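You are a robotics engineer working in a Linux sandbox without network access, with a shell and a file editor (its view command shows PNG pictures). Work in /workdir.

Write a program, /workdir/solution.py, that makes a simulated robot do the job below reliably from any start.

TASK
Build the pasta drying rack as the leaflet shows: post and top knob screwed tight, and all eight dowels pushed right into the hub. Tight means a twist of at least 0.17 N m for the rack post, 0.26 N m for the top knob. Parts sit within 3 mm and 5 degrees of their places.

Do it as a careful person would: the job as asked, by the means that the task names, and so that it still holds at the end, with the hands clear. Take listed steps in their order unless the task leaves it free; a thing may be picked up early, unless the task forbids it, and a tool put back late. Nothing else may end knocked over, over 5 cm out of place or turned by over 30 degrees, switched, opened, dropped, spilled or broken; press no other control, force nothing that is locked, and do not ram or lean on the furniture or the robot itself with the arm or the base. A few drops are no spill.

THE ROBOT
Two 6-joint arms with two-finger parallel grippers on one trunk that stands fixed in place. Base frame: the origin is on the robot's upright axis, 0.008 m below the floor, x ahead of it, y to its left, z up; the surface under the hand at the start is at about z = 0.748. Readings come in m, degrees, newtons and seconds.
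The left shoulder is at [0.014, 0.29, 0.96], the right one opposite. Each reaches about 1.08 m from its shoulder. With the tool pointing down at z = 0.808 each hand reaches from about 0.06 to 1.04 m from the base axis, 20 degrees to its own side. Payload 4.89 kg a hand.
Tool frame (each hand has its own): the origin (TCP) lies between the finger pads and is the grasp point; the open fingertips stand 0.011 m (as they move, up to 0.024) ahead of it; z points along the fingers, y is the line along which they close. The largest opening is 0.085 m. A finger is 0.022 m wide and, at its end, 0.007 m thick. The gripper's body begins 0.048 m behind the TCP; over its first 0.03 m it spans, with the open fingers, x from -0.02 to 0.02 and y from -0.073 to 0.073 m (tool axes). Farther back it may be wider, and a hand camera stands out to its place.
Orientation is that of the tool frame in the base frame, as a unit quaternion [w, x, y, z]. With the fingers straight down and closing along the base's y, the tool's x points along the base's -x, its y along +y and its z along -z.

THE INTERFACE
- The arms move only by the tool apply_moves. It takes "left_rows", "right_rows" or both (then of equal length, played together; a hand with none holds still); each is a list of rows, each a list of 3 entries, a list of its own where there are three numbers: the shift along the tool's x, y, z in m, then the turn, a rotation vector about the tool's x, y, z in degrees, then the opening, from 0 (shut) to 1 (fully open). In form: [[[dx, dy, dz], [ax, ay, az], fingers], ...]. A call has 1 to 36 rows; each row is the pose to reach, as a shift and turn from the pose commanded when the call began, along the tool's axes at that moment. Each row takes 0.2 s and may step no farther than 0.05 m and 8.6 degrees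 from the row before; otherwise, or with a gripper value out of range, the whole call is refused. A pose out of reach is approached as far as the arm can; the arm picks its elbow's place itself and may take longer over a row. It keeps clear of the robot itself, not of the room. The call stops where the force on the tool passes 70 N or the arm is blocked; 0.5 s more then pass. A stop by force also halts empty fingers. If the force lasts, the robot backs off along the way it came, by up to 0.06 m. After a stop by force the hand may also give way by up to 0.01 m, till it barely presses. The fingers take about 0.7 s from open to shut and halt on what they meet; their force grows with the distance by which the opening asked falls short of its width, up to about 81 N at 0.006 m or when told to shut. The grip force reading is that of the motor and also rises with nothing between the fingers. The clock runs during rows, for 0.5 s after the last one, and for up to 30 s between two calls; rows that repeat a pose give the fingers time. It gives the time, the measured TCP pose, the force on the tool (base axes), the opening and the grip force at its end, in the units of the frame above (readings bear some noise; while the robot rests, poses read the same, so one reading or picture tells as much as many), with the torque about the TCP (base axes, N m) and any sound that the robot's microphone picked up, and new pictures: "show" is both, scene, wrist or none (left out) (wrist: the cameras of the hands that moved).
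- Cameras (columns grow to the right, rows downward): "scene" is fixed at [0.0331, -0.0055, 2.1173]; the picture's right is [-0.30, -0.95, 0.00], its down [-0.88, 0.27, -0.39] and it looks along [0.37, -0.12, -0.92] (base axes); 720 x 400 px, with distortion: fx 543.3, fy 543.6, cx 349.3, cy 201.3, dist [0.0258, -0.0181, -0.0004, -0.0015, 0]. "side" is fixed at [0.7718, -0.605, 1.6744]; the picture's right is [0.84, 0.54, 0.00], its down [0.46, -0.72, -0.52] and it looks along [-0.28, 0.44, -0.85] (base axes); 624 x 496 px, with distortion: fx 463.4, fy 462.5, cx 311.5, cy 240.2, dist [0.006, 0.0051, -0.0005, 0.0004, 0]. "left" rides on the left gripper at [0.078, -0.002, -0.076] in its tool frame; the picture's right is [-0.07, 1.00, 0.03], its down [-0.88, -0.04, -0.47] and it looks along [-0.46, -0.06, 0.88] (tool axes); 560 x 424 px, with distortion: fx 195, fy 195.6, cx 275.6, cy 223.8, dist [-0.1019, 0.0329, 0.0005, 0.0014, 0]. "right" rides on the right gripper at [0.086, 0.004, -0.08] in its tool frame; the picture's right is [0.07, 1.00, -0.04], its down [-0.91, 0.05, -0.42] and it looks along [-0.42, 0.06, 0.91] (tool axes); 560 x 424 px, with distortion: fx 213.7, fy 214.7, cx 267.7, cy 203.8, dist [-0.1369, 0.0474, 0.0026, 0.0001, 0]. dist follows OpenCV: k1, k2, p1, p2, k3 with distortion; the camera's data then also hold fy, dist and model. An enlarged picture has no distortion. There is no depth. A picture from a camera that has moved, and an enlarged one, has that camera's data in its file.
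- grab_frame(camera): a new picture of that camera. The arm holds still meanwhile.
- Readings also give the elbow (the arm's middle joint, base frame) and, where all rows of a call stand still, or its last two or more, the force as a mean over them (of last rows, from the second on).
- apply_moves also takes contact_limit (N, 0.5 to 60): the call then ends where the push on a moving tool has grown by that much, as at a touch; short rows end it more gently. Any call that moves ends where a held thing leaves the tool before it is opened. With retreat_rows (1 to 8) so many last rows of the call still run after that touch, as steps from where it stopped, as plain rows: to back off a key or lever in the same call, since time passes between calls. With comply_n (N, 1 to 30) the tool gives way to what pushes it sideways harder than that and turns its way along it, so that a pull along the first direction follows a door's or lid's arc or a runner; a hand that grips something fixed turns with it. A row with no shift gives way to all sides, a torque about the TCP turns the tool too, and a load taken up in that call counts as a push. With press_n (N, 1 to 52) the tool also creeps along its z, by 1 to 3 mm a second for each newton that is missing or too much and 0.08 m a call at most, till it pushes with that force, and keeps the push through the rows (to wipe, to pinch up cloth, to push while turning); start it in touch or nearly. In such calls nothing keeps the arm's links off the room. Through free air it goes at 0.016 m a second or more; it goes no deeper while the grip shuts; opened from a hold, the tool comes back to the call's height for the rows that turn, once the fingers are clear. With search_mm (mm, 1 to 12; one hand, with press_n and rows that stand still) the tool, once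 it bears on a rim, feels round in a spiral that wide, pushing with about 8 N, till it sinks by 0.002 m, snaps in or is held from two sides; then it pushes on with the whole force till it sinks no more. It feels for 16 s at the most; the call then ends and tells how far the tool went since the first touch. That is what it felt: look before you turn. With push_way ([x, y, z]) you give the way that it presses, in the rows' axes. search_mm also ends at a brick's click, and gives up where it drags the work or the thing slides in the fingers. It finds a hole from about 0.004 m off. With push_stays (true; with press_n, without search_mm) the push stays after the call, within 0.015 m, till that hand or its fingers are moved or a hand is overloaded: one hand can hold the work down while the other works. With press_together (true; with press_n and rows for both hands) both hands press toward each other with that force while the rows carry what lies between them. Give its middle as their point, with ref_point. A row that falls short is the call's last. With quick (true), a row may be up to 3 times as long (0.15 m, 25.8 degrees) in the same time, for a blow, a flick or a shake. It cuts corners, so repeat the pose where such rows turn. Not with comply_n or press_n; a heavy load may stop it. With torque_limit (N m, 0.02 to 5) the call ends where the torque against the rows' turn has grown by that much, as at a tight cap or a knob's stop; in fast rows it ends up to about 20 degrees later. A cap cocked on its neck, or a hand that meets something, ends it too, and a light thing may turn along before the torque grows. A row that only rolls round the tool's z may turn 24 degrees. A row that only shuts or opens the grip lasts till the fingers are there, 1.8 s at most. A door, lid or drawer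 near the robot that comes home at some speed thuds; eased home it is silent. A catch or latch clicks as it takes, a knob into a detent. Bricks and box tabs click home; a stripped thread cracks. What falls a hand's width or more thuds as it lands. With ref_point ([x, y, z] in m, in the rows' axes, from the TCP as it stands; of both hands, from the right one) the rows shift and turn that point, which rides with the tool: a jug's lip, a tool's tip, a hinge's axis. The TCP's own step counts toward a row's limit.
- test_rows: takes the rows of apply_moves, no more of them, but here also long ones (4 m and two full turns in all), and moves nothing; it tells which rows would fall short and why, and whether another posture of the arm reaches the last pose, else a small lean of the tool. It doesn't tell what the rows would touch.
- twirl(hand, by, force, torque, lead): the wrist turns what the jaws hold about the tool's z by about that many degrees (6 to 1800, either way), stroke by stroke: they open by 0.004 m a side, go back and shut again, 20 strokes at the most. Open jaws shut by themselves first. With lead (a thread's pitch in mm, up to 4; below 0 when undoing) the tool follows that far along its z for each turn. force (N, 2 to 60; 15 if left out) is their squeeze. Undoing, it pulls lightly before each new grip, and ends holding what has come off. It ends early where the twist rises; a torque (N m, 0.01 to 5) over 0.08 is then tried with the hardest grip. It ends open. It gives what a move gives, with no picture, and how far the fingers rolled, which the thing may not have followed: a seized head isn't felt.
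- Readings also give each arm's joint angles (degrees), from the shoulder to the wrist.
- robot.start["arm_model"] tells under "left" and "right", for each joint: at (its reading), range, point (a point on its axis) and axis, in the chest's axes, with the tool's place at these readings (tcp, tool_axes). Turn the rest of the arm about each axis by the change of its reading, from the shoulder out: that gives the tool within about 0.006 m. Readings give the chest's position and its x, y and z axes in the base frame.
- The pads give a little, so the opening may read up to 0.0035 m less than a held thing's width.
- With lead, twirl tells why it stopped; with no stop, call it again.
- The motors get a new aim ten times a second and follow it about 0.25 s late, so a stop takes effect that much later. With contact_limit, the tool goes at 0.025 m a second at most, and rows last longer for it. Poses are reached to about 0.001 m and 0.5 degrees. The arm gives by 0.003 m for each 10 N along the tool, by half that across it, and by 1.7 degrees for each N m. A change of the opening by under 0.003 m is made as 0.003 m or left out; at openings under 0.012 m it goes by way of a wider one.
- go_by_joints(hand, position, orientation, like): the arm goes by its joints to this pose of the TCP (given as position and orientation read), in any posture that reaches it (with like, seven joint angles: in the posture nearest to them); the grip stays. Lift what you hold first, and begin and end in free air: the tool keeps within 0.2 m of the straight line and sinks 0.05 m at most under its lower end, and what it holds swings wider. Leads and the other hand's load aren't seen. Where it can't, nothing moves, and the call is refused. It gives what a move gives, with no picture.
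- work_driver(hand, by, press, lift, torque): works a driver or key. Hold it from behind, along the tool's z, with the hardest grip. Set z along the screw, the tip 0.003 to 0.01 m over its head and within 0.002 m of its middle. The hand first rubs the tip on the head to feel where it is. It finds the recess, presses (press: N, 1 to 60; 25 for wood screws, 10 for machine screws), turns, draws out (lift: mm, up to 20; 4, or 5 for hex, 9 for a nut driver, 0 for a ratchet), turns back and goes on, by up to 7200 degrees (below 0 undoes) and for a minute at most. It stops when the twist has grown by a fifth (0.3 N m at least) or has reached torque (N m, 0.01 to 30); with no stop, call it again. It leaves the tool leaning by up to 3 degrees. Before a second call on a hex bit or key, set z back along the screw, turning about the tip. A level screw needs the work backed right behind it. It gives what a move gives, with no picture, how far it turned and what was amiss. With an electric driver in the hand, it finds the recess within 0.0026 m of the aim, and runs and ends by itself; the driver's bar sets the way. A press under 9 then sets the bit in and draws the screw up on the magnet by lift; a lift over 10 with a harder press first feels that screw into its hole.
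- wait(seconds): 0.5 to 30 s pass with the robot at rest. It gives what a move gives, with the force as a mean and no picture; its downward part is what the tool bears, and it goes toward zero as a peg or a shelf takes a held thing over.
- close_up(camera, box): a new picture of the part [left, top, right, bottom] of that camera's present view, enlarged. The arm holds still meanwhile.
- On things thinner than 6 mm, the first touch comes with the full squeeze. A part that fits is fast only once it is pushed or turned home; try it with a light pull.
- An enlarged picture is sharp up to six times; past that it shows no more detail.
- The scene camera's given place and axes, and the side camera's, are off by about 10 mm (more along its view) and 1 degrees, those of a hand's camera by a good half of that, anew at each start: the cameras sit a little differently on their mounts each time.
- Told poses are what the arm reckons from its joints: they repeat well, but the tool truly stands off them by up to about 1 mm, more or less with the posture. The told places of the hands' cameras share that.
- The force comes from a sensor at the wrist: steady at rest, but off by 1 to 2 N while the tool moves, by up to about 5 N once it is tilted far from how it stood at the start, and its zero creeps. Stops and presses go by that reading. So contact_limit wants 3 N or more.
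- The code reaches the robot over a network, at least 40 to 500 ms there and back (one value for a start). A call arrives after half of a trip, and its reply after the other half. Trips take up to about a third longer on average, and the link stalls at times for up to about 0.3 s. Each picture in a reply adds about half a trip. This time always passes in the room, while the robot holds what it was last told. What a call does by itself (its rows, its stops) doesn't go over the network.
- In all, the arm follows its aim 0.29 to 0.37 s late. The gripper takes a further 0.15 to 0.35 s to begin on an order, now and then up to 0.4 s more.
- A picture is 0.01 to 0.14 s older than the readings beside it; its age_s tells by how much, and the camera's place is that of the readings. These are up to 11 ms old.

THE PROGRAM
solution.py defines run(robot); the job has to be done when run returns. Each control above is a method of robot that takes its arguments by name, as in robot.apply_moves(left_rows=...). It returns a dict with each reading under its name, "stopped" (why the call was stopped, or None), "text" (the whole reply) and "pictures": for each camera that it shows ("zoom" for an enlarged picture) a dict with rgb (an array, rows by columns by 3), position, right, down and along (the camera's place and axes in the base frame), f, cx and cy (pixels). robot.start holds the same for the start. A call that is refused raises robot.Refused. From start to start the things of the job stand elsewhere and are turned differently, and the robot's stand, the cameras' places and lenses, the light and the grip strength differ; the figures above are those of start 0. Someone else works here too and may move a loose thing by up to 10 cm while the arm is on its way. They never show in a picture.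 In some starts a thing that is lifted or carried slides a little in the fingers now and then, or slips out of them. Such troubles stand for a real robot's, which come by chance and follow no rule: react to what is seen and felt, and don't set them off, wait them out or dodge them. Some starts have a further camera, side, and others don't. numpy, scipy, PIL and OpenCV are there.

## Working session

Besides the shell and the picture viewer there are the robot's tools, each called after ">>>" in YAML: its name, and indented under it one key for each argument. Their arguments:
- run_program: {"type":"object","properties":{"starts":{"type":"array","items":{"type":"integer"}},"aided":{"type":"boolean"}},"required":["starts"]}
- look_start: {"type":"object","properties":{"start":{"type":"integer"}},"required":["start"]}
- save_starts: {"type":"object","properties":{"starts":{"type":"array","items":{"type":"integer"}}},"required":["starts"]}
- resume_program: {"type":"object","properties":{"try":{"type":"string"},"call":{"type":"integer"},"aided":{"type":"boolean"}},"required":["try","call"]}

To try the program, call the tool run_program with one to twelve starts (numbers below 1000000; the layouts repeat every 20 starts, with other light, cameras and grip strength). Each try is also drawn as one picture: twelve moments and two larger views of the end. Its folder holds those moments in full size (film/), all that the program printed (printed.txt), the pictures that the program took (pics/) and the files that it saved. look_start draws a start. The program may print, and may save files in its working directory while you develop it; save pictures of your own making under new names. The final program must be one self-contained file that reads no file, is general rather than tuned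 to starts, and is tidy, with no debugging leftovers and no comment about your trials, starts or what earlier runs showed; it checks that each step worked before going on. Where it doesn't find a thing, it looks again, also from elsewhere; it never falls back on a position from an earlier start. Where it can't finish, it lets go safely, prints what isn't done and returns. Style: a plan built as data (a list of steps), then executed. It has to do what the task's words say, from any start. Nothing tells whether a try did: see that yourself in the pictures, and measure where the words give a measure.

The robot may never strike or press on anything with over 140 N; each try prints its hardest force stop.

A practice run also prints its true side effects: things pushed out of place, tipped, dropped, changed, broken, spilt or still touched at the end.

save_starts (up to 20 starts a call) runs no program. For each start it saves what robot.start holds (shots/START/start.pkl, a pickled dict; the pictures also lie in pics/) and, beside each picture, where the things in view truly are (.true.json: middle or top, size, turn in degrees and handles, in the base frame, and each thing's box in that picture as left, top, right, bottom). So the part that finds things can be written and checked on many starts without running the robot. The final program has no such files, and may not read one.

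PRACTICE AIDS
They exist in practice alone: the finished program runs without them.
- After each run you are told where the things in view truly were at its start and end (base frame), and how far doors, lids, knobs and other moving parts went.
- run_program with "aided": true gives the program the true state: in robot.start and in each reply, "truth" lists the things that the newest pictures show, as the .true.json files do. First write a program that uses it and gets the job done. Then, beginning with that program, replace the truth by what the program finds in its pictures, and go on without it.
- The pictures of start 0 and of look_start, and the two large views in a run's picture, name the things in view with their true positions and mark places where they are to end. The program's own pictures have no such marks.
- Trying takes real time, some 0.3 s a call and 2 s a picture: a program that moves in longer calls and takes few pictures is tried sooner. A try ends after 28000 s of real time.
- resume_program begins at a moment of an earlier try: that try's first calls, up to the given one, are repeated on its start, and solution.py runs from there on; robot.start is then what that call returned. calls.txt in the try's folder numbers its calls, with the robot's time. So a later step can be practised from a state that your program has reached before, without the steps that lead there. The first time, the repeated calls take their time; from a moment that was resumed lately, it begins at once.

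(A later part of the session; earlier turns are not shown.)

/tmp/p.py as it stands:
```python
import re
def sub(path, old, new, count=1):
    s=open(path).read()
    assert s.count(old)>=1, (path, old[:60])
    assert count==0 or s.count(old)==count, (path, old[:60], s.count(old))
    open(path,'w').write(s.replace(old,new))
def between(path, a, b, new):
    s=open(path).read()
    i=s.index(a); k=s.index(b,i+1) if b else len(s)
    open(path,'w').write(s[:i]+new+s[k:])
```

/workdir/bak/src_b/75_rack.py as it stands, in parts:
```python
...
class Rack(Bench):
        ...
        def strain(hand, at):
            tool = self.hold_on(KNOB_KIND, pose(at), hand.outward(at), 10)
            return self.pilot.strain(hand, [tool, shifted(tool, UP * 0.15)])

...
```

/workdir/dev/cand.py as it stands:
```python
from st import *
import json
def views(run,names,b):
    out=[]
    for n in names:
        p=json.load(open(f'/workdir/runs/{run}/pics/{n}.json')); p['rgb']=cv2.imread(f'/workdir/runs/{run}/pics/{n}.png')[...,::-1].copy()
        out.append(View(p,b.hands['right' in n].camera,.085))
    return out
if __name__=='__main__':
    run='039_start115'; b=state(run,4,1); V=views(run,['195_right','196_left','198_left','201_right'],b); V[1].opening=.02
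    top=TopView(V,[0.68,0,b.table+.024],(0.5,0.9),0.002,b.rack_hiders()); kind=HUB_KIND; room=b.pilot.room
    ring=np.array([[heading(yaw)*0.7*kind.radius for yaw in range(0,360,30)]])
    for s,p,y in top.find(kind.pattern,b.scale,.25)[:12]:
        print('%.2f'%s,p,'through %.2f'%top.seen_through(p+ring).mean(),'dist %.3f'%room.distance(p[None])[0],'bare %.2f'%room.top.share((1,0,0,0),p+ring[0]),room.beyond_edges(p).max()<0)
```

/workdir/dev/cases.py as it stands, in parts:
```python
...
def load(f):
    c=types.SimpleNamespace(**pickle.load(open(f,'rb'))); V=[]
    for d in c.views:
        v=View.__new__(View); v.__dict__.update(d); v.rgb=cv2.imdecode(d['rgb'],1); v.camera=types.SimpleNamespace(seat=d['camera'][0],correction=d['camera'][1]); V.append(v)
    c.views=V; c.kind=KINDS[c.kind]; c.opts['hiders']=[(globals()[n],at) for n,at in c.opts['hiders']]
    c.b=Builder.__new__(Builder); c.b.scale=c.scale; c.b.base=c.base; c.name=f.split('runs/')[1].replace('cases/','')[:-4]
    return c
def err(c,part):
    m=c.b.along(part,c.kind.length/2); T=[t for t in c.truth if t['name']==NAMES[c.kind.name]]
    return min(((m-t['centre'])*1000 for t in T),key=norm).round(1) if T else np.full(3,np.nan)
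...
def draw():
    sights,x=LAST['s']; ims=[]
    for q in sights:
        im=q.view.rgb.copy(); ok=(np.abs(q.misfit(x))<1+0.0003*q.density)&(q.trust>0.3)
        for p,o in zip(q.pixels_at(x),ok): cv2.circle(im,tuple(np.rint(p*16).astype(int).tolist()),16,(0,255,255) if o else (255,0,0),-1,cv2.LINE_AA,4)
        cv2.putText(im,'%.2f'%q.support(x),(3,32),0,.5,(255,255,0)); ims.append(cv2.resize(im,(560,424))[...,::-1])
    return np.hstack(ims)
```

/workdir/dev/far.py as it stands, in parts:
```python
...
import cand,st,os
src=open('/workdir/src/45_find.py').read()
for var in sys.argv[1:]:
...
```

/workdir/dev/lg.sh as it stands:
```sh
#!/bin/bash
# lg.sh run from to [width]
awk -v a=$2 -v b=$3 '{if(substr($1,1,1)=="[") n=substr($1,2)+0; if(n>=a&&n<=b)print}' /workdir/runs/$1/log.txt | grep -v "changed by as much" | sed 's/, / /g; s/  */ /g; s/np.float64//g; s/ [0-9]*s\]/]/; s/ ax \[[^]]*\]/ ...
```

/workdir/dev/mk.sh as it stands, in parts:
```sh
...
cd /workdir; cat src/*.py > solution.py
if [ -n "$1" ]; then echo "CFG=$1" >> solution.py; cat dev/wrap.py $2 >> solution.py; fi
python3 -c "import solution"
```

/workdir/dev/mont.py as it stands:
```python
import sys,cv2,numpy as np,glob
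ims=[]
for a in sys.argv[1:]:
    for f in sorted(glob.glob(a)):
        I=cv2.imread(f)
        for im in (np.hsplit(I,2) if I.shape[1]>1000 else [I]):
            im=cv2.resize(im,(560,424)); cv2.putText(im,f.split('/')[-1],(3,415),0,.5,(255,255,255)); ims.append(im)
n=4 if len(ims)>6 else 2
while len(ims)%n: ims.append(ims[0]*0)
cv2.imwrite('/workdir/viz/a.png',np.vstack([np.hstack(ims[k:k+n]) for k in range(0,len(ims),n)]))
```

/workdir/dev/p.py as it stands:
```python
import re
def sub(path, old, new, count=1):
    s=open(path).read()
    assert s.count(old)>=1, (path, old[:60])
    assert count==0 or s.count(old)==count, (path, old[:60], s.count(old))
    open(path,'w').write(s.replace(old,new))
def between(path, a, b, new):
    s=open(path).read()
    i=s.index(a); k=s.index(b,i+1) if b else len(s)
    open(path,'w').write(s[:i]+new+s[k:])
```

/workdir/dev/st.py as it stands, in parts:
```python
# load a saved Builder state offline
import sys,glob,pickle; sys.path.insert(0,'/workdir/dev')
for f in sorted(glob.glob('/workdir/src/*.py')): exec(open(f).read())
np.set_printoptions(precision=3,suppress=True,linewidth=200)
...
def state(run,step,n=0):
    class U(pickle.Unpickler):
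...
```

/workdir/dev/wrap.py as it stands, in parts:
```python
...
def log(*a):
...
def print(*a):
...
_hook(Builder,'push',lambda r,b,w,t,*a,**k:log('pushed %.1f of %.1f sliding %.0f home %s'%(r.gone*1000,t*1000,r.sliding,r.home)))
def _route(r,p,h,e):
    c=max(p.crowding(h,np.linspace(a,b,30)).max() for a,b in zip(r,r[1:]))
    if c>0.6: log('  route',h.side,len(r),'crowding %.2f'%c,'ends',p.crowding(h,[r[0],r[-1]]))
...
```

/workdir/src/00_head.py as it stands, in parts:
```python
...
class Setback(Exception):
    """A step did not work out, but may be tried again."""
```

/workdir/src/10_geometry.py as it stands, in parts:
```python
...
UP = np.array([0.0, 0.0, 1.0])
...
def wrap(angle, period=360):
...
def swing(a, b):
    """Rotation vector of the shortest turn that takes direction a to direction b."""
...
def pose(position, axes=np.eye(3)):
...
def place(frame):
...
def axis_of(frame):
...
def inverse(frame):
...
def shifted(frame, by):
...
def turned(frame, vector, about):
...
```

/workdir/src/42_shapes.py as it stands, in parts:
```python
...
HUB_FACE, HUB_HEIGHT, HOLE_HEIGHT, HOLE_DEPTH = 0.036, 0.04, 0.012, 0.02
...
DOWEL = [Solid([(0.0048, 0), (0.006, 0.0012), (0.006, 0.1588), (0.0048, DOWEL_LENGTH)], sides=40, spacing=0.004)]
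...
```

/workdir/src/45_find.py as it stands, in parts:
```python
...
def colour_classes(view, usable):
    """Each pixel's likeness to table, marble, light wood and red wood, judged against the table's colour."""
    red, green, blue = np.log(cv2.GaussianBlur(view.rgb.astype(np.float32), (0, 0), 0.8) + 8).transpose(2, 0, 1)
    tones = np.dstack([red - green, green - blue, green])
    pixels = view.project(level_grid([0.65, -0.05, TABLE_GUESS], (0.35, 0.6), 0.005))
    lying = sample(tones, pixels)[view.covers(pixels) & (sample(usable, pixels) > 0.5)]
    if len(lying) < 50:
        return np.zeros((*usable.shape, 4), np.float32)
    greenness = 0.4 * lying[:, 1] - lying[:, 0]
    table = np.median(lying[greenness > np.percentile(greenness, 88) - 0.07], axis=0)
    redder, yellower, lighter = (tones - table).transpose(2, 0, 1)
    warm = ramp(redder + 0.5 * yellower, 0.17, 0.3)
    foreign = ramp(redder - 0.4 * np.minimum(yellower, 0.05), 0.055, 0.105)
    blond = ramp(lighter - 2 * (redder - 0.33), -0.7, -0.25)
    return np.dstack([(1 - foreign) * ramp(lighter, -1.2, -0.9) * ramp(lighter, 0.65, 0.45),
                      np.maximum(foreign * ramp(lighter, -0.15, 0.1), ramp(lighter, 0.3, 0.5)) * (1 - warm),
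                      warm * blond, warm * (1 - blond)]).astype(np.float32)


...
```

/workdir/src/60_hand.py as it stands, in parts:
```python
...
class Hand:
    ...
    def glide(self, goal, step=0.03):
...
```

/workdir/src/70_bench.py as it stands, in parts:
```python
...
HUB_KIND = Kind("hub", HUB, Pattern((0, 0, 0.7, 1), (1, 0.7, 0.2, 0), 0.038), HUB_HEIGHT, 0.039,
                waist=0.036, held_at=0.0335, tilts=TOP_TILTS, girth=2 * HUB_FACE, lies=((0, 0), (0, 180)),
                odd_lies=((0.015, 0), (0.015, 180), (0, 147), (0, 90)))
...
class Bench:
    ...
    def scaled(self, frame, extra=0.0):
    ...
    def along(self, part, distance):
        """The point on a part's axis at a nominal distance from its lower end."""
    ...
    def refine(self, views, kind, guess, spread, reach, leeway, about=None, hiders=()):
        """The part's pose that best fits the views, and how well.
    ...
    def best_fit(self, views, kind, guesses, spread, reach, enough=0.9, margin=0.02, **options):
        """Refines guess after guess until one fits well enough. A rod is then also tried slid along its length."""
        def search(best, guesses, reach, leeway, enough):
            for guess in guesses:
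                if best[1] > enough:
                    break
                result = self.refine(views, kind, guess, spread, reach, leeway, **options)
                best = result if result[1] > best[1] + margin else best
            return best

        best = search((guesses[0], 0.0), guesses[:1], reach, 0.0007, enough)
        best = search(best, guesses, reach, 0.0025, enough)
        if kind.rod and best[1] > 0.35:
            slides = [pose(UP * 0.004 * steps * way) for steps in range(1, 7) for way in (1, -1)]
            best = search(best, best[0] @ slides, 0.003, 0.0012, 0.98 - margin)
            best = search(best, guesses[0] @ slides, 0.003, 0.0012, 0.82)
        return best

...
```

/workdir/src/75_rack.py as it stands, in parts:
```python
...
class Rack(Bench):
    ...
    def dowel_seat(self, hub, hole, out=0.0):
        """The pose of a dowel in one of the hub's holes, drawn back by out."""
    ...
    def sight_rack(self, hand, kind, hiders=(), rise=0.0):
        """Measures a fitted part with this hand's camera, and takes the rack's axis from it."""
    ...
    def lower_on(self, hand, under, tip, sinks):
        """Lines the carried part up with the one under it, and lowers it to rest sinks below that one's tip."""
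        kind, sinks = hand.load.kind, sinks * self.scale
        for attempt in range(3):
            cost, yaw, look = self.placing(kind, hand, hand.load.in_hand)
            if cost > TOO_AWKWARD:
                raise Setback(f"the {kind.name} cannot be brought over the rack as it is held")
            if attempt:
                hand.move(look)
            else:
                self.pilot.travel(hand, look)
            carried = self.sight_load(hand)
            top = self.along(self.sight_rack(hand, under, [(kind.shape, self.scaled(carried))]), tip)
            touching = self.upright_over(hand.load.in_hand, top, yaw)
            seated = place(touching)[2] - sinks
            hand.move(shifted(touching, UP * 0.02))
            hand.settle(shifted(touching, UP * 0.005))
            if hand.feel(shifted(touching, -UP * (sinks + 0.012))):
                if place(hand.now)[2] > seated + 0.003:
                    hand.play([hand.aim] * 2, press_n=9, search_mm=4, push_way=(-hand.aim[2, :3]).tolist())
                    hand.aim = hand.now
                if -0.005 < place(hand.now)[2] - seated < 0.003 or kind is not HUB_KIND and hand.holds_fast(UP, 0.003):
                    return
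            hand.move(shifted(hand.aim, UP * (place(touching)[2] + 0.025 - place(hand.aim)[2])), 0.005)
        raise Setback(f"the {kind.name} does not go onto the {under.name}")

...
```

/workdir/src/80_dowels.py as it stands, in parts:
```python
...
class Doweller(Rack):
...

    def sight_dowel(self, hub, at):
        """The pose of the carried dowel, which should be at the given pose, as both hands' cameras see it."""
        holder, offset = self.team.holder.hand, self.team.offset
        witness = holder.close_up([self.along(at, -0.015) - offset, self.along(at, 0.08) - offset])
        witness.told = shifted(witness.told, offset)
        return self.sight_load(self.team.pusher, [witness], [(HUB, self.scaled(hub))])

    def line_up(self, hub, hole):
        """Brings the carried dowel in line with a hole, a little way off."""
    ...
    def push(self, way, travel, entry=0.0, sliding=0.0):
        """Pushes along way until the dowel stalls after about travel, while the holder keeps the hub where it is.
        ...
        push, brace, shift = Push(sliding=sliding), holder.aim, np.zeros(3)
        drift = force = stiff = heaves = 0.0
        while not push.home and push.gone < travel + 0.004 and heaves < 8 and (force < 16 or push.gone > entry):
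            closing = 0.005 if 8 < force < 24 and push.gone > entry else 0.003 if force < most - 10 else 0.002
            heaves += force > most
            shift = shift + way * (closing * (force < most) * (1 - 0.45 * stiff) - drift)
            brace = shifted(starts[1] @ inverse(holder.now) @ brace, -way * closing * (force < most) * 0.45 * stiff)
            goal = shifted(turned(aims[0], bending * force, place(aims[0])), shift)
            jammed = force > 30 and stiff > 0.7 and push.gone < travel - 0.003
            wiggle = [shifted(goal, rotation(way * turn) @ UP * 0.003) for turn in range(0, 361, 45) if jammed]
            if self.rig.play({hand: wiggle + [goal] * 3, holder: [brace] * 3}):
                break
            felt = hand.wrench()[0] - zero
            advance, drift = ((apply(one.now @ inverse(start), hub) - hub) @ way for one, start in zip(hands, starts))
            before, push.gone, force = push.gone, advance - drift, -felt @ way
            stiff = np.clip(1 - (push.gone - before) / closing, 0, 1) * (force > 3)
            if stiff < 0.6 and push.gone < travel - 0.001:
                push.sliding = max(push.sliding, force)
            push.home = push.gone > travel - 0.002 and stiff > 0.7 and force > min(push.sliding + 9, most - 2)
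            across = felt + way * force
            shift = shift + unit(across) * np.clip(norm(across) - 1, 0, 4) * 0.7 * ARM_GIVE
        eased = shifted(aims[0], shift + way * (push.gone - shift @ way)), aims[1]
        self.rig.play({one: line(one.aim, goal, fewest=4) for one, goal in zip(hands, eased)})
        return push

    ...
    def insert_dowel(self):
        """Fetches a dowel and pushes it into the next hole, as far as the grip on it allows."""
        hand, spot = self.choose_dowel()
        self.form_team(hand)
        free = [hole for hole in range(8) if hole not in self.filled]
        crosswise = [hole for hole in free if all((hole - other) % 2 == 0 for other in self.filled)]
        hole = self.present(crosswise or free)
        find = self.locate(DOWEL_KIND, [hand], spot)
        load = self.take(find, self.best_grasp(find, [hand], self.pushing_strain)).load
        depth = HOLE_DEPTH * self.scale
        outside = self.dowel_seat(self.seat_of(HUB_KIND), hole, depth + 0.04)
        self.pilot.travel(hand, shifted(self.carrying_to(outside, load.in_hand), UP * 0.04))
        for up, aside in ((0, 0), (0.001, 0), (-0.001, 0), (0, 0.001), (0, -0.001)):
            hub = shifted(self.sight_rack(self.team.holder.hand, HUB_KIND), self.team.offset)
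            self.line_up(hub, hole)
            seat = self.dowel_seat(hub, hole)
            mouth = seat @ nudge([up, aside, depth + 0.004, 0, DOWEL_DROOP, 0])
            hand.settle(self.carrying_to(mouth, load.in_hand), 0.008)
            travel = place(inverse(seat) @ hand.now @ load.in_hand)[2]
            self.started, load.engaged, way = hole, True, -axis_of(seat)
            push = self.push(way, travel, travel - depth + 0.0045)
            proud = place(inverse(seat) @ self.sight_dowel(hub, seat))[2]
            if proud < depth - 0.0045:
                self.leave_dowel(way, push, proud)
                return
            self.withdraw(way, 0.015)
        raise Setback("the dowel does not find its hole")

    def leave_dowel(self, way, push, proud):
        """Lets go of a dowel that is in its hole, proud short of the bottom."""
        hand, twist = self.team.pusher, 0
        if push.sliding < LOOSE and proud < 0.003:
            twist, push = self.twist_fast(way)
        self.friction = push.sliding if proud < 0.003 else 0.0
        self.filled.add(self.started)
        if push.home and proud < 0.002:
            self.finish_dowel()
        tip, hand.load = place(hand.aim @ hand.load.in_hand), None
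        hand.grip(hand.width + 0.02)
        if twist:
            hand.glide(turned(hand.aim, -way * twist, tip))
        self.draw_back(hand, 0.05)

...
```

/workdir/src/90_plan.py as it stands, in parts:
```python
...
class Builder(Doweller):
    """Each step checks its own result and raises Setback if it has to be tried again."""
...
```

```bash
cd /workdir && dev/lg.sh 043_start130 55 135 190 | head -40; dev/lg.sh 043_start124 0 35 150; cat /tmp/bash_jobs.1000/9feb3c7520d9/stdout; grep -h "load post" runs/039*/log.txt runs/043*/log.txt | grep -o "sup [0-9.]*" | sort | tr '\n' ' ' | sed 's/sup //g'
```

```text
[58] locate post at [582 -31 769] sup 0.70 err [-9.5 31.7 2. ] tilt 90 2
[58] grasp cost 0.19 left z [0.17 -0.54 -0.83]
[67] fetched left w 0.0281 in_hand [70.002 0. 56.963] [-0.819 0. -0.574]
[70] load post at [730 24 922] sup 0.80 err [3.3 -1.2 46.9] tilt 178 in_hand [71.305 -0.441 51.611] [-0.845 0.003 -0.534]
[71] rack left foot at [794 -15 751] sup 1.00 err [-1.2 -0.6 0.2] tilt 0 yaw 0.0
[77] note ['the left tool went since the first touch: [-0.0044 0.0019 -0.0262]' 'stopped in row 2 (left hand): it sank and bears again or is held from two sides; the commanded pose is now th
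[81] holds_fast False
[84] load post at [742 17 898] sup 0.97 err [15.7 -9.1 24.1] tilt 143 in_hand [100.709 -0.289 -2.881] [-0.997 0.003 0.082]
[85] rack left foot at [800 -14 755] sup 0.67 err [-5.3 5.7 3.7] tilt 0 yaw 0.0
[86] note ['the left forearm leant on something up to 68 N' 'hardest press of base trunk or arm so far: 59 N' 'stops so far: 1' 'stopped in row 6 (left hand): the arm was blocked (forearm on
[86] PRINT Trying to stand the post on the foot's stud: the left hand was stopped on its way
[87] note ['hardest press of base trunk or arm so far: 59 N' 'stops so far: 1']
[88] note ['hardest press of base trunk or arm so far: 59 N' 'stops so far: 1']
[89] note ['hardest press of base trunk or arm so far: 59 N' 'stops so far: 1']
[91] note ['hardest press of base trunk or arm so far: 59 N' 'stops so far: 1']
[92] note ['hardest press of base trunk or arm so far: 59 N' 'stops so far: 1']
[93] note ['hardest press of base trunk or arm so far: 59 N' 'stops so far: 1']
[96] note ['hardest press of base trunk or arm so far: 59 N' 'stops so far: 1']
[98] note ['hardest press of base trunk or arm so far: 59 N' 'stops so far: 1']
[99] note ['hardest press of base trunk or arm so far: 59 N' 'stops so far: 1']
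[101] note ['hardest press of base trunk or arm so far: 59 N' 'stops so far: 1']
[101] spots {'hub': [(646 90)] 'post': [(596 -70)] 'dowel': [(638 330) (650 368) (858 -264) (658 408) (622 292) (858 -304) (852 -344) (856 -386)] 'knob': [(538 160)]}
[101] == STEP 2 stand the post on the foot's stud real 273
[102] note ['hardest press of base trunk or arm so far: 59 N' 'stops so far: 1']
[105] note ['hardest press of base trunk or arm so far: 59 N' 'stops so far: 1']
[106] locate post at [577 -17 769] sup 0.62 err [-9.7 32. 1.8] tilt 90 2
[106] grasp cost 0.19 left z [0.16 -0.53 -0.83]
[107] note ['hardest press of base trunk or arm so far: 59 N' 'stops so far: 1']
[108] note ['hardest press of base trunk or arm so far: 59 N' 'stops so far: 1']
[110] note ['hardest press of base trunk or arm so far: 59 N' 'stops so far: 1']
[111] note ['hardest press of base trunk or arm so far: 59 N' 'stops so far: 1']
[112] note ['hardest press of base trunk or arm so far: 59 N' 'stops so far: 1']
[113] note ['hardest press of base trunk or arm so far: 59 N' 'stops so far: 1']
[113] fetched left w 0.0276 in_hand [69.732 0. 56.759] [-0.82 -0. -0.573]
[114] note ['hardest press of base trunk or arm so far: 59 N' 'stops so far: 1']
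[115] note ['hardest press of base trunk or arm so far: 59 N' 'stops so far: 1']
[116] load post at [735 24 921] sup 0.82 err [2.3 -1.4 46.7] tilt 177 in_hand [71.578 0.023 50.729] [-0.847 0.001 -0.532]
[117] rack left foot at [802 -19 752] sup 0.96 err [-2.8 0.9 1.3] tilt 0 yaw 0.0
[118] note ['hardest press of base trunk or arm so far: 59 N' 'stops so far: 1']
[119] note ['hardest press of base trunk or arm so far: 59 N' 'stops so far: 1']
[0] == STEP 0 find the parts real 0
[0] route left 3 crowding 40.20 ends [40.2 0. ]
[2] route right 3 crowding 40.54 ends [40.541 0. ]
[10] spots {'hub': [(776 256)] 'post': [(820 -274)] 'dowel': [(790 -234) (772 -190) (510 374) (532 242) (532 288) (520 330) (750 -152) (814 -272)] 'kn
[15] route left 3 crowding 5.98 ends [0.502 5.985]
[17] route left 3 crowding 6.12 ends [6.117 0.072]
[22] calibrated left [6.261 -2.929 5.783] s 1.0356 foot at [730 85 755] sup 1.00 err [-0.8 0.5 -0.2] tilt 0
[28] route right 3 crowding 19.81 ends [0.216 19.815]
[30] route right 3 crowding 19.81 ends [19.809 0.217]
[35] calibrated right [0.466 -3.122 12.737] s 1.0366 foot at [731 85 756] sup 0.98 err [-0.2 0.2 0.7] tilt 0
[35] spots {'hub': [(776 262)] 'post': [(534 92)] 'dowel': [(786 -236) (770 -192) (748 -154) (534 250) (810 -274) (534 296) (522 338) (512 382)] 'knob
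[35] == STEP 1 put the top knob where the dowels will not overhang it real 134
0.80 0.82 0.94 0.95 0.96 0.96 0.96 0.96 0.97 0.97 0.97 0.97 0.97 0.97 0.97 0.98 0.98 0.98 0.99 0.99 0.99 0.99 
```

```bash
cd /workdir && cat src/50_room.py
```

```text
# ---------------------------------------------------------------- what stands in the way

class Room:
    """Distances to the wall and to whatever else stands on the table."""

    CELL, LOW, TALL = 0.01, 0.16, 0.29

    def __init__(self, views, table):
        self.top = TopView(views, [0.7, 0, table], (0.7, 1.1), self.CELL, mind_glass=True)
        self.ground, self.bare = self.top.points, self.top.classes[..., GREEN] > 0.5
        patches = ndimage.label(ndimage.binary_opening(self.bare, iterations=2))[0]
        if not patches.any():
            raise Setback("the table is not in view")
        cells = np.argwhere(patches == 1 + np.bincount(patches.ravel())[1:].argmax())
        corners = cv2.boxPoints(cv2.minAreaRect(np.float32(cells))) * self.CELL + self.ground[0, 0, :2]
        self.edges = (corners + np.roll(corners, 1, axis=0)) / 2
        self.outward = unit(self.edges - corners.mean(axis=0))
        self.things = []
        self.heights = self.free_places = self.field = None

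    def map_obstacles(self, parts):
        """Takes all that hides the table for an obstacle, except where one of these balls covers it."""
        taken = ~self.bare & ~overhung(self.ground, parts, 0.03) & (self.beyond_edges(self.ground).max(axis=-1) < -0.01)
        taken = ndimage.binary_closing(ndimage.binary_opening(taken, np.ones((2, 2))), iterations=2)
        labels, count = ndimage.label(taken)
        self.things = [(labels == n, self.height_over(self.ground[labels == n])) for n in range(1, count + 1)]
        self.measure()

    def height_over(self, ground):
        """A thing counts as low if it is clear glass, or if the table has been seen through the air above it."""
        body, air = (~self.top.seen_through(np.array([ground + UP * height for height in heights]))
                     for heights in ((0.04, 0.06), (self.LOW + 0.015, self.LOW + 0.03)))
        return self.LOW if body.mean() < 0.1 or air.sum() < 3 else self.TALL

    def forget(self, part):
        """Drops an obstacle that has turned out to be the part which these balls cover."""
        covered = overhung(self.ground, part, 0.03)
        kept = [(cells, height) for cells, height in self.things if covered[cells].mean() < 0.7]
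        if len(kept) < len(self.things):
            self.things = kept
            self.measure()

    def measure(self):
        beyond = self.beyond_edges(self.ground)
        self.heights = np.full(self.bare.shape, -1.0)
        for cells, height in self.things:
            covered = ndimage.binary_dilation(cells, iterations=3) if cells.sum() < 300 else cells
            self.heights[covered] = np.maximum(self.heights[covered], height)
        sides = np.abs(self.outward[:, 0]) < 0.7
        self.heights[(beyond[..., sides].max(axis=-1, initial=0) > 0.12) & (self.ground[..., 0] > 0.5)] = self.TALL
        self.heights[beyond[..., self.outward[:, 0].argmax()] > 0.02] = 1.0
        clear = ndimage.distance_transform_edt(self.bare & (self.heights < 0)) * self.CELL
        self.free_places = self.ground[::3, ::3][((clear > 0.05) & (beyond.max(axis=-1) < -0.07))[::3, ::3]]
        solid = np.arange(0, 0.8, self.CELL) <= self.heights[..., None]
        self.field = np.float32(ndimage.distance_transform_edt(~solid) * self.CELL)

    def beyond_edges(self, points):
        return ((points[..., None, :2] - self.edges) * self.outward).sum(axis=-1)

    def distance(self, points):
        cells = np.moveaxis((points - self.ground[0, 0]) / self.CELL, -1, 0)
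        return ndimage.map_coordinates(self.field, cells, order=1, mode="nearest")

    def blocks(self, point):
        return self.field is not None and self.distance(point[None])[0] == 0


class Pilot:
    """Judges arm postures by their clearance, and finds clear ways between them."""

    MARGIN = 0.04

    def __init__(self, rig):
        self.rig, self.room = rig, None
        self.floor = TABLE_GUESS + Room.TALL
        self.rack = np.empty((0, 4))

    def crowding(self, hand, postures, other_at=None, work=None):
        """For each posture: 0 if all is clear, about 1 for each ball that just touches something.

        If the hand is at work on a point, its fingers and what lies close to that point do not count.
        """
        riders, rack, floor = hand.riders, self.rack, self.floor
        if work is not None:
            riders, rack, floor = GRIPPER_BALLS, rack[norm(rack[:, :3] - work) > 0.06], floor - 0.025
        centres, radii = hand.arm.balls(postures, riders)
        other = self.rig.other(hand)
        places, sizes = other.arm.balls(other.angles if other_at is None else other_at, other.riders)
        balls = np.vstack([np.column_stack([places[0], sizes]), rack])
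        gaps = [(2, (cdist(centres.reshape(-1, 3), balls[:, :3]) - balls[:, 3]).min(axis=1).reshape(len(centres), -1)),
                (1, np.where(centres[..., 0] > 0.2, centres[..., 2] - floor, 1))]
        if self.room:
            gaps.append((1, self.room.distance(centres)))
        return sum(weight * (np.clip(1 - (gap - radii) / self.MARGIN, 0, 2) ** 3).sum(axis=1) for weight, gap in gaps)

    def strain(self, hand, tools, other_at=None):
        """How awkward a series of nearby tool poses is; the other arm is taken to be at rest unless given."""
        postures = [hand.arm.solve(tool) for tool in tools]
        if any(posture is None for posture in postures) or np.ptp(postures, axis=0).max() > 170:
            return np.inf
        other_at = self.rig.other(hand).rest_angles if other_at is None else other_at
        crowding = self.crowding(hand, postures, other_at, place(tools[0])).max()
        return crowding + 0.3 * ramp(min(map(hand.arm.slack, postures)), 15, 0) ** 2

    def sweep(self, hand, tools, about):
        """How far, each way, the hand can swing these poses round an upright axis."""
        bearable = min(self.strain(hand, tools), 3) + 0.3
        ends = []
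        for way in (-10, 10):
            angle = 0
            while abs(angle) < 330 and self.strain(hand, [turned(tool, UP * turn, about) for tool in tools
                                                          for turn in (angle, angle + way)]) < bearable:
                angle += way
            ends.append(angle)
        return ends

    def leg_cost(self, hand, start, end):
        degrees = np.abs((end - start) * [1.5, 1.5, 1, 0.6, 0.6, 0.5]).max()
        return 10 + degrees * (1 + 40 * self.crowding(hand, np.linspace(start, end, 2 + int(degrees / 2))).mean())

    def route(self, hand, end):
        """The postures to pass through, from the present one to end."""
        start = hand.angles
        if self.crowding(hand, np.linspace(start, end, 50)).max() < 0.02:
            return [start, end]
        nodes = [start, end]
        for tool, rise in itertools.product(hand.arm.forward(np.linspace(start, end, 3))[0], (0.06, 0.15, 0.27, 0.38)):
            inward = unit(level(hand.arm.base - place(tool)))
            options = [hand.arm.solve(shifted(tool, UP * rise + inward * back)) for back in (0, 0.1, 0.2, 0.3)]
            nodes += [posture for posture in options if posture is not None][:2]
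        for tool in hand.arm.forward([start, end])[0] if len(self.rack) else []:
            away = level(place(tool) - self.rack[0, :3])
            options = [hand.arm.solve(shifted(tool, UP * rise + unit(away) * out))
                       for out, rise in ((0.1, 0), (0.2, 0), (0.2, 0.25)) if norm(away) < 0.25]
            nodes += [posture for posture in options if posture is not None]
        costs = np.zeros((len(nodes), len(nodes)))
        for i, k in itertools.combinations(range(len(nodes)), 2):
            costs[i, k] = self.leg_cost(hand, nodes[i], nodes[k])
        before = dijkstra(costs, directed=False, indices=1, return_predecessors=True)[1]
        order = [0]
        while order[-1] != 1:
            order.append(before[order[-1]])
        return [nodes[i] for i in order]

    def travel(self, hand, goal):
        end = hand.arm.solve(goal)
        if end is None:
            raise Setback(f"a place is out of the {hand.side} hand's reach")
        if np.abs(end - hand.angles).max() > 1:
            hand.follow(hand.track_through(self.route(hand, end)) + [goal])
            hand.trim()
```

```bash
cd /workdir && cat > dev/t.py <<'EOF'
from p import *
sub('src/70_bench.py','''            best = search(best, guesses[0] @ slides, 0.003, 0.0012, 0.82)
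''','''            best = search(best, [guess @ slide for slide in slides for guess in guesses[:2]], 0.005, 0.0012, 0.86)
''')
sub('src/75_rack.py','''            seated = place(touching)[2] - sinks
''','''            seated = place(touching)[2] - sinks
            if self.pilot.strain(hand, [touching]) > cost + 2:
                raise Setback(f"the {kind.name} has shifted too far in the fingers")
''')
sub('src/80_dowels.py','''push.gone < travel - 0.003
''','''push.gone < travel - 0.0007
''')
sub('src/80_dowels.py','''            push.home = push.gone > travel - 0.002 and stiff > 0.7 and force > min(push.sliding + 9, most - 2)
''','''            firm = force > most - 2 or force > push.sliding + 12 and push.gone > travel + 0.0002
            push.home = firm and stiff > 0.7 and push.gone > travel - 0.0015
''')
sub('src/80_dowels.py','''            hub = shifted(self.sight_rack(self.team.holder.hand, HUB_KIND), self.team.offset)
            self.line_up(hub, hole)
''','''            hub = self.sight_hub()
            self.line_up(hub, hole)
''')
sub('src/80_dowels.py','''            proud = place(inverse(seat) @ self.sight_dowel(hub, seat))[2]
            if proud < depth - 0.0045:
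                self.leave_dowel(way, push, proud)
                return
''','''            hub = self.sight_hub([(DOWEL, self.scaled(seat))])
            seat = self.dowel_seat(hub, hole)
            dowel = self.sight_dowel(hub, seat)
            if place(inverse(seat) @ dowel)[2] < depth - 0.0045:
                self.leave_dowel(dowel, seat, push)
                return
''')
sub('src/80_dowels.py','''    def leave_dowel(self, way, push, proud):
        """Lets go of a dowel that is in its hole, proud short of the bottom."""
        hand, twist = self.team.pusher, 0
''','''    def leave_dowel(self, dowel, seat, push):
        """Sets a dowel that is in its hole straight, and lets go of it."""
        hand, twist = self.team.pusher, 0
        way, proud = -axis_of(seat), place(inverse(seat) @ dowel)[2]
        hand.glide(turned(hand.aim, np.clip(swing(axis_of(dowel), -way), -2, 2), self.along(seat, HOLE_DEPTH / 2)))
''')
sub('src/80_dowels.py','''proud < 0.002:''','''proud < 0.0015:''')
sub('src/80_dowels.py','''    def sight_dowel(self, hub, at):''','''    def sight_hub(self, hiders=()):
        """The hub's pose, measured by the holder's camera and given as the pusher's would see it."""
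        return shifted(self.sight_rack(self.team.holder.hand, HUB_KIND, hiders), self.team.offset)

    def sight_dowel(self, hub, at):''')
sub('dev/wrap.py','''def _route(''','''_leave=Builder.leave_dowel
def _l2(b,dowel,seat,push):
    e=inverse(seat)@dowel; log('leave off',(place(e)*1000).round(1),'deg',np.degrees(axis_of(e)[:2]).round(1),'seat up %.1f'%np.degrees(axis_of(seat)[2])); return _leave(b,dowel,seat,push)
Builder.leave_dowel=_l2
def _route(''')
EOF
python3 dev/t.py; cat /tmp/bash_jobs.1000/9feb3c7520d9/stdout;  cat /tmp/bash_jobs.1000/9feb3c7520d9/rc
```

```text
cat: /tmp/bash_jobs.1000/9feb3c7520d9/rc: No such file or directory
```

```bash
cat /tmp/bash_jobs.1000/9feb3c7520d9/stdout
```

```text
-0.6 0.05 2 [(120 all dowel 48) (120 four dowel 48)]
-0.75 0.1 1 [(120 all dowel 48)]
-0.7 -0.25 2 [(105 four post 167) (115 four post 354)]
-0.7 0.0 2 [(115 four post 359) (120 all dowel 48)]
```

```bash
cd /workdir/dev && (python3 near.py dowel "-0.75, 0.1"; python3 near.py post "-0.75, 0.1"; python3 near.py knob "-0.75, 0.1") | grep -v bad & cd /workdir/dev; cat > t2.py <<'EOF'
from cases import *
for f in sorted(glob.glob('/workdir/runs/043_start130/cases/*locate_post.pkl')+glob.glob('/workdir/runs/039_start111/cases/*locate_post.pkl')+glob.glob('/workdir/runs/043_start120/cases/0[24][45]*locate_dowel.pkl')+glob.glob('/workdir/runs/043_start120/cases/0[689][795]8*locate_dowel.pkl')):
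    c=load(f); t=time.time(); p,s=c.b.best_fit(c.views,c.kind,c.guesses,*c.args,**c.opts)
    print(c.name,len(c.views),'%.2f -> %.2f'%(c.result[1],s),err(c,p),'%.1fs'%(time.time()-t))
EOF
python3 t2.py; wait; cat drop_check.py | head -30
```

```text
039_start111/0056_locate_post 1 0.91 -> 0.90 [  2.9  -8.6 -11.1] 0.6s
043_start120/0249_locate_dowel 1 0.31 -> 0.31 [ 22.9  13.9 -19.9] 0.2s
043_start120/0251_locate_dowel 2 0.29 -> 0.28 [24.1 14.2 -1.6] 1.9s
043_start120/0253_locate_dowel 1 0.71 -> 0.71 [ 71.5 -48.3  -4.1] 1.4s
043_start120/0255_locate_dowel 2 0.69 -> 0.68 [ 70.5 -44.7  -4.6] 5.0s
043_start120/0678_locate_dowel 2 0.74 -> 0.76 [ 70.3 -49.8 -10.4] 5.9s
043_start120/0898_locate_dowel 2 0.75 -> 0.76 [ 66.8 -53.3  -1. ] 5.8s
043_start130/0056_locate_post 1 0.65 -> 0.65 [  4.7 -15.2   2.3] 1.7s
043_start130/0058_locate_post 2 0.70 -> 0.70 [-9.5 31.6  2. ] 5.5s
043_start130/0104_locate_post 1 0.45 -> 0.46 [-7.9 25.3  2.5] 1.6s
043_start130/0106_locate_post 2 0.62 -> 0.62 [-9.7 32.   1.8] 5.5s
-0.75, 0.1 158 score p0,5,50 [0.394 0.534 0.739] margin [-0.087  0.268  0.547] err p50,95,100 [[0.0, 41.0, 46.0], [1.0, 3.0, 30.0], [1.0, 1.0, 2.0]]
-0.75, 0.1 21 score p0,5,50 [0.417 0.479 0.662] margin [0.241 0.28  0.415] err p50,95,100 [[4.0, 5.0, 6.0], [12.0, 18.0, 19.0], [1.0, 2.0, 2.0]]
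-0.75, 0.1 59 score p0,5,50 [0.488 0.656 0.917] margin [0.154 0.367 0.623] err p50,95,100 [[1.0, 1.0, 3.0], [0.0, 0.0, 0.0], [0.0, 0.0, 0.0]]
from drops import *
import time
bad=0
for d in drops():
    b=d['b']; kind=KINDS[d['kind']]; wide,c1,c2=d['views']; t=d['truth']; p=np.array(t['centre'])
    if kind.rod and t['tilt']==90 and abs(p[2]-b.table-.0235)<.002 and len(sys.argv)<2: continue
    point=level(p)+UP*(b.table+.024); eye=place(wide.eye); top=TopView([wide],point,0.17+kind.length/2,0.002)
    found=sorted(top.find(kind.pattern,b.scale,0.3),key=lambda s:norm(s[1]-point))
    out=f"{d['run'][-3:]} {kind.name} z{(p[2]-b.table)*1000:.0f} t{t['tilt']} "
    if not found: print(out,'NONE'); continue
    sc,at,yaw=found[0]; out+=f'sc {sc:.2f} d{norm(at-point)*1000:.0f} '
    for V,lies in(([c1],kind.lies),([c1,c2],kind.lies+kind.odd_lies)):
        t0=time.time(); find=Find(kind,None,V)
        part,sup=b.best_fit(V,kind,b.lying_poses(kind,eye,at,yaw,lies),find.spread,.007*len(V),.93 if kind.rod else .82)
        out+=f'| {sup:.2f} e{((b.along(part,kind.length/2)-p)*1000).round().astype(int)} t{np.degrees(np.arccos(np.clip(part[2,2],-1,1))):.0f} {time.time()-t0:.0f}s '
    if kind is KNOB_KIND: out+=str([round(b.refine([c1],kind,g,Find(kind,None).spread,.007)[1],2) for g in b.lying_poses(kind,eye,at,yaw,kind.lies)])
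    print(out,flush=True)
```

```bash
cd /workdir/runs/043_start130; ls pics | grep -E "^0(6|7).*png" | tr '\n' ' '; python3 ../../dev/mont.py pics/069_left.png fits/056_locate.jpg
```

```text
064_left.png 065_zoom.png 069_right.png 070_zoom.png 073_zoom.png 077_zoom.png 
```

View /workdir/viz/a.png

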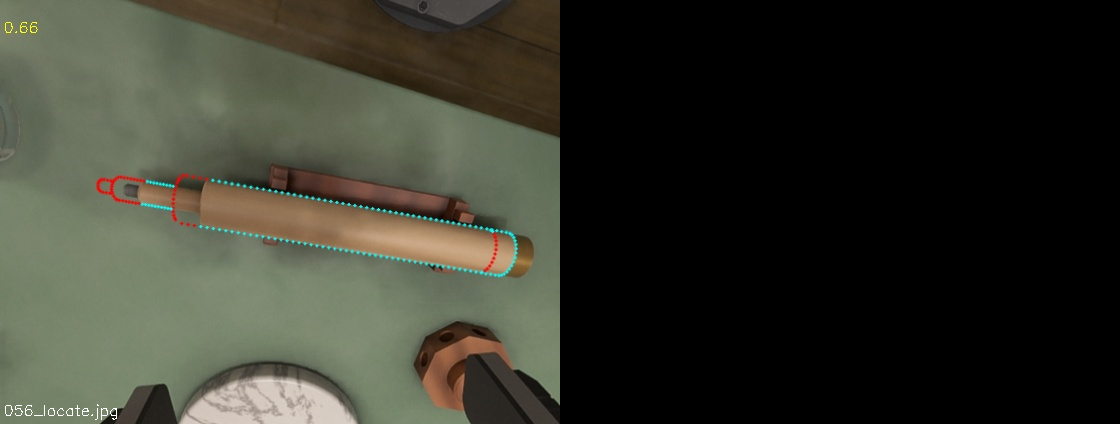

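```bash
cd /workdir/dev; cat > t2.py <<'EOF'
from cases import *
c=load('/workdir/runs/043_start130/cases/0056_locate_post.pkl'); p0=c.result[0]; print(c.scale,[t for t in c.truth if 'post' in t['name']],axis_of(p0))
ims=[]
for dz in (-.024,-.02,-.016,-.012,-.008):
    p,s=c.b.refine(c.views,c.kind,p0@pose(UP*dz),c.args[0],.003,.0012); print(dz,'%.2f'%s,err(c,p),axis_of(p))
    if dz==-.016: ims.append(draw())
c=load('/workdir/runs/043_start120/cases/0055_locate_post.pkl');  c.b.refine(c.views,c.kind,c.result[0],c.args[0],.003,.0012); ims.append(draw())
cv2.imwrite('../viz/a.png',np.vstack([cv2.resize(ims[0][140:300],None,fx=2.4,fy=2.4),cv2.resize(ims[1][100:330],None,fx=2.4,fy=2.4)]))
EOF
python3 t2.py
```

```text
0.9442559084045867 [{'name': 'rack post', 'centre': [0.591, -0.063, 0.767], 'size': [0.028, 0.028, 0.254], 'yaw': -163.0, 'tilt': 90, 'foot_top_z': [0.752, 0.782]}, {'name': 'post cradle', 'centre': [0.584, -0.042, 0.75], 'size': [0.051, 0.138, 0.028], 'yaw': 17.0, 'tilt': 0, 'foot_top_z': [0.736, 0.764]}] [ 0.296 -0.955 -0.028]
-0.024 0.70 [-2.5  6.9  4.3] [ 0.296 -0.955 -0.033]
-0.02 0.94 [ 0.5 -0.5  1.1] [ 0.293 -0.956 -0.011]
-0.016 0.93 [ 0.7 -0.6  0.4] [ 0.292 -0.956 -0.009]
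-0.012 0.93 [ 0.7 -0.6  0.3] [ 0.292 -0.956 -0.009]
-0.008 0.72 [ 1.6 -6.7  4.7] [ 0.297 -0.954 -0.039]
```

View /workdir/viz/a.png

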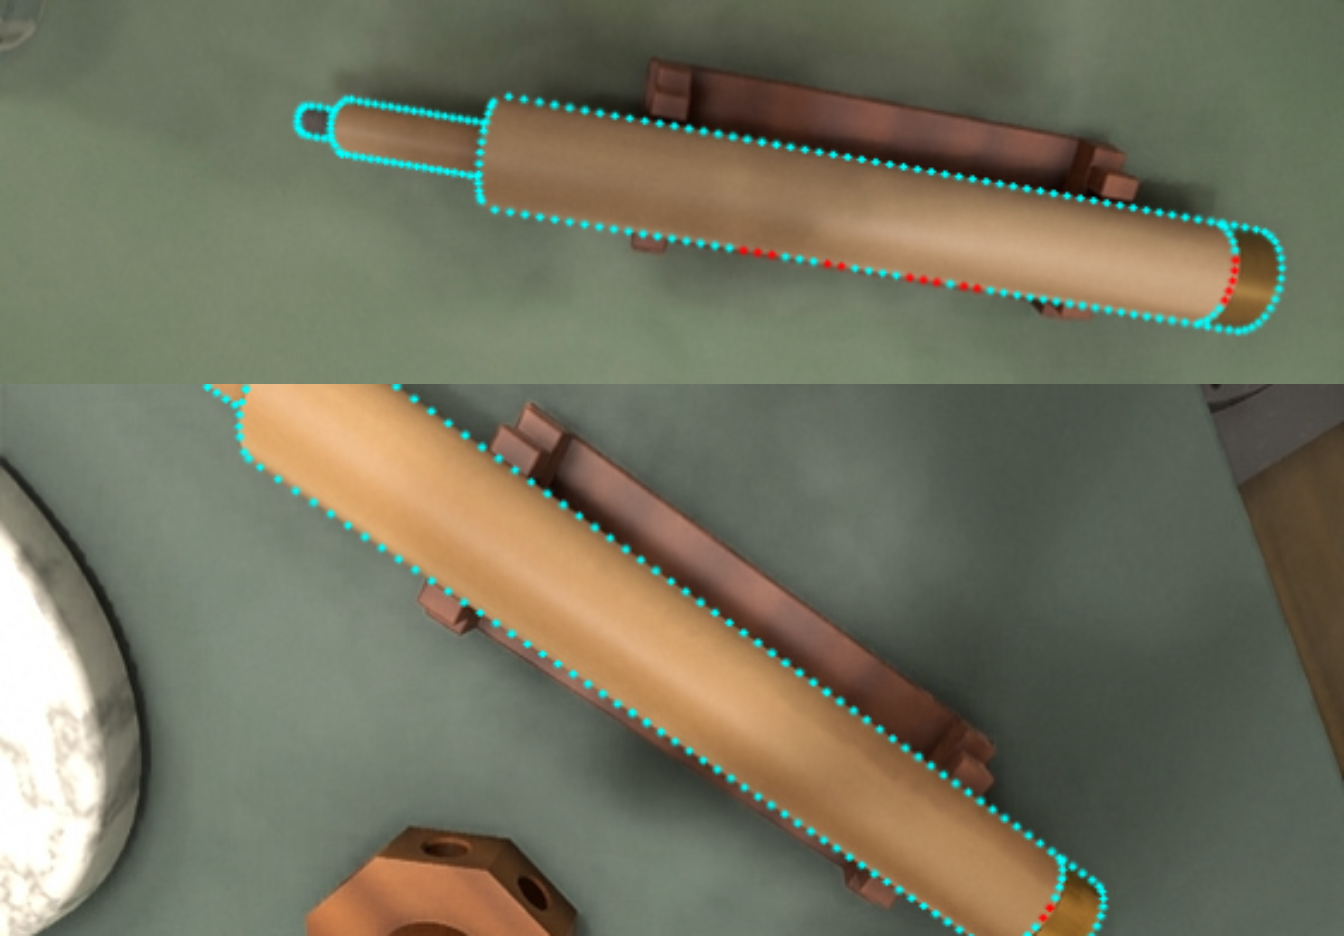

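```bash
cd /workdir && cat > dev/t.py <<'EOF'
from p import *
between('src/70_bench.py','''            slides = [pose(UP * 0.004''','''        return best

    def sight_load''','''            near, far = ([pose(UP * step * n * way) for n in range(1, 8) for way in (1, -1)] for step in (0.0035, 0.007))
            best = search(best, best[0] @ near, 0.003, 0.0012, 0.98 - margin)
            best = search(best, [guess @ slide for slide in far for guess in guesses[:2]], 0.005, 0.0012, 0.82)
            best = search(best, best[0] @ near, 0.003, 0.0012, 0.82)
''')
sub('src/45_find.py','-0.7, -0.25)','-0.75, 0.1)')
EOF
cat dev/p.py; python3 dev/t.py; sed -n '/def best_fit/,/def sight_load/p' src/70_bench.py; cd dev; cat > t2.py <<'EOF'
from cases import *
for f in sorted(glob.glob('/workdir/runs/043_start130/cases/*locate_post.pkl')):
    c=load(f); t=time.time(); p,s=c.b.best_fit(c.views,c.kind,c.guesses,*c.args,**c.opts)
    print(c.name,len(c.views),'%.2f -> %.2f'%(c.result[1],s),err(c,p),'%.1fs'%(time.time()-t))
import collections
S=collections.defaultdict(list)
for f in sorted(glob.glob('/workdir/runs/0[34]*/cases/*.pkl')):
    c=pickle.load(open(f,'rb')); S[f.split('/')[-1][5:-4]].append((round(c['result'][1],2),f.split('/')[3][-3:]))
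for k,v in S.items(): print(k,len(v),' '.join('%s@%s'%x for x in sorted(x for x in v if x[1] not in('120','130'))[:9]))
EOF
python3 t2.py & python3 drop_check.py 2>&1 | sed 's/  */ /g' | cut -c1-130; wait
```

```text
import re
def sub(path, old, new, count=1):
    s=open(path).read()
    assert s.count(old)>=1, (path, old[:60])
    assert count==0 or s.count(old)==count, (path, old[:60], s.count(old))
    open(path,'w').write(s.replace(old,new))
def between(path, a, b, new):
    s=open(path).read()
    i=s.index(a); k=s.index(b,i+1) if b else len(s)
    open(path,'w').write(s[:i]+new+s[k:])
    def best_fit(self, views, kind, guesses, spread, reach, enough=0.9, margin=0.02, **options):
        """Refines guess after guess until one fits well enough. A rod is then also tried slid along its length."""
        def search(best, guesses, reach, leeway, enough):
            for guess in guesses:
                if best[1] > enough:
                    break
                result = self.refine(views, kind, guess, spread, reach, leeway, **options)
                best = result if result[1] > best[1] + margin else best
            return best

        best = search((guesses[0], 0.0), guesses[:1], reach, 0.0007, enough)
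        best = search(best, guesses, reach, 0.0025, enough)
        if kind.rod and best[1] > 0.35:
            near, far = ([pose(UP * step * n * way) for n in range(1, 8) for way in (1, -1)] for step in (0.0035, 0.007))
            best = search(best, best[0] @ near, 0.003, 0.0012, 0.98 - margin)
            best = search(best, [guess @ slide for slide in far for guess in guesses[:2]], 0.005, 0.0012, 0.82)
            best = search(best, best[0] @ near, 0.003, 0.0012, 0.82)
        return best

    def sight_load(self, hand, witnesses=(), hiders=()):
Traceback (most recent call last):
 File "/workdir/dev/drop_check.py", line 16, in <module>
 if kind is KNOB_KIND: out+=str([round(b.refine([c1],kind,g,Find(kind,None).spread,.007)[1],2) for g in b.lying_poses(kind,eye,at,
 ~~~~~~~~^^^^^^^^^^^^^^^^^^^^^^^^^^^^^^^^^^^^^^^^^
TypeError: Bench.refine() missing 1 required positional argument: 'leeway'
043_start130/0056_locate_post 1 0.65 -> 0.93 [ 0.7 -0.5  0.4] 1.8s
043_start130/0058_locate_post 2 0.70 -> 0.94 [ 0.5 -0.3  0.6] 5.4s
043_start130/0104_locate_post 1 0.45 -> 0.88 [0.2 0.2 0.2] 1.9s
043_start130/0106_locate_post 2 0.62 -> 0.86 [0.1 0.3 0.1] 5.6sTraceback (most recent call last):
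  File "/workdir/dev/t2.py", line 8, in <module>
    c=pickle.load(open(f,'rb')); S[f.split('/')[-1][5:-4]].append((round(c['result'][1],2),f.split('/')[3][-3:]))
                                                                         ~^^^^^^^^^^
KeyError: 'result'
```

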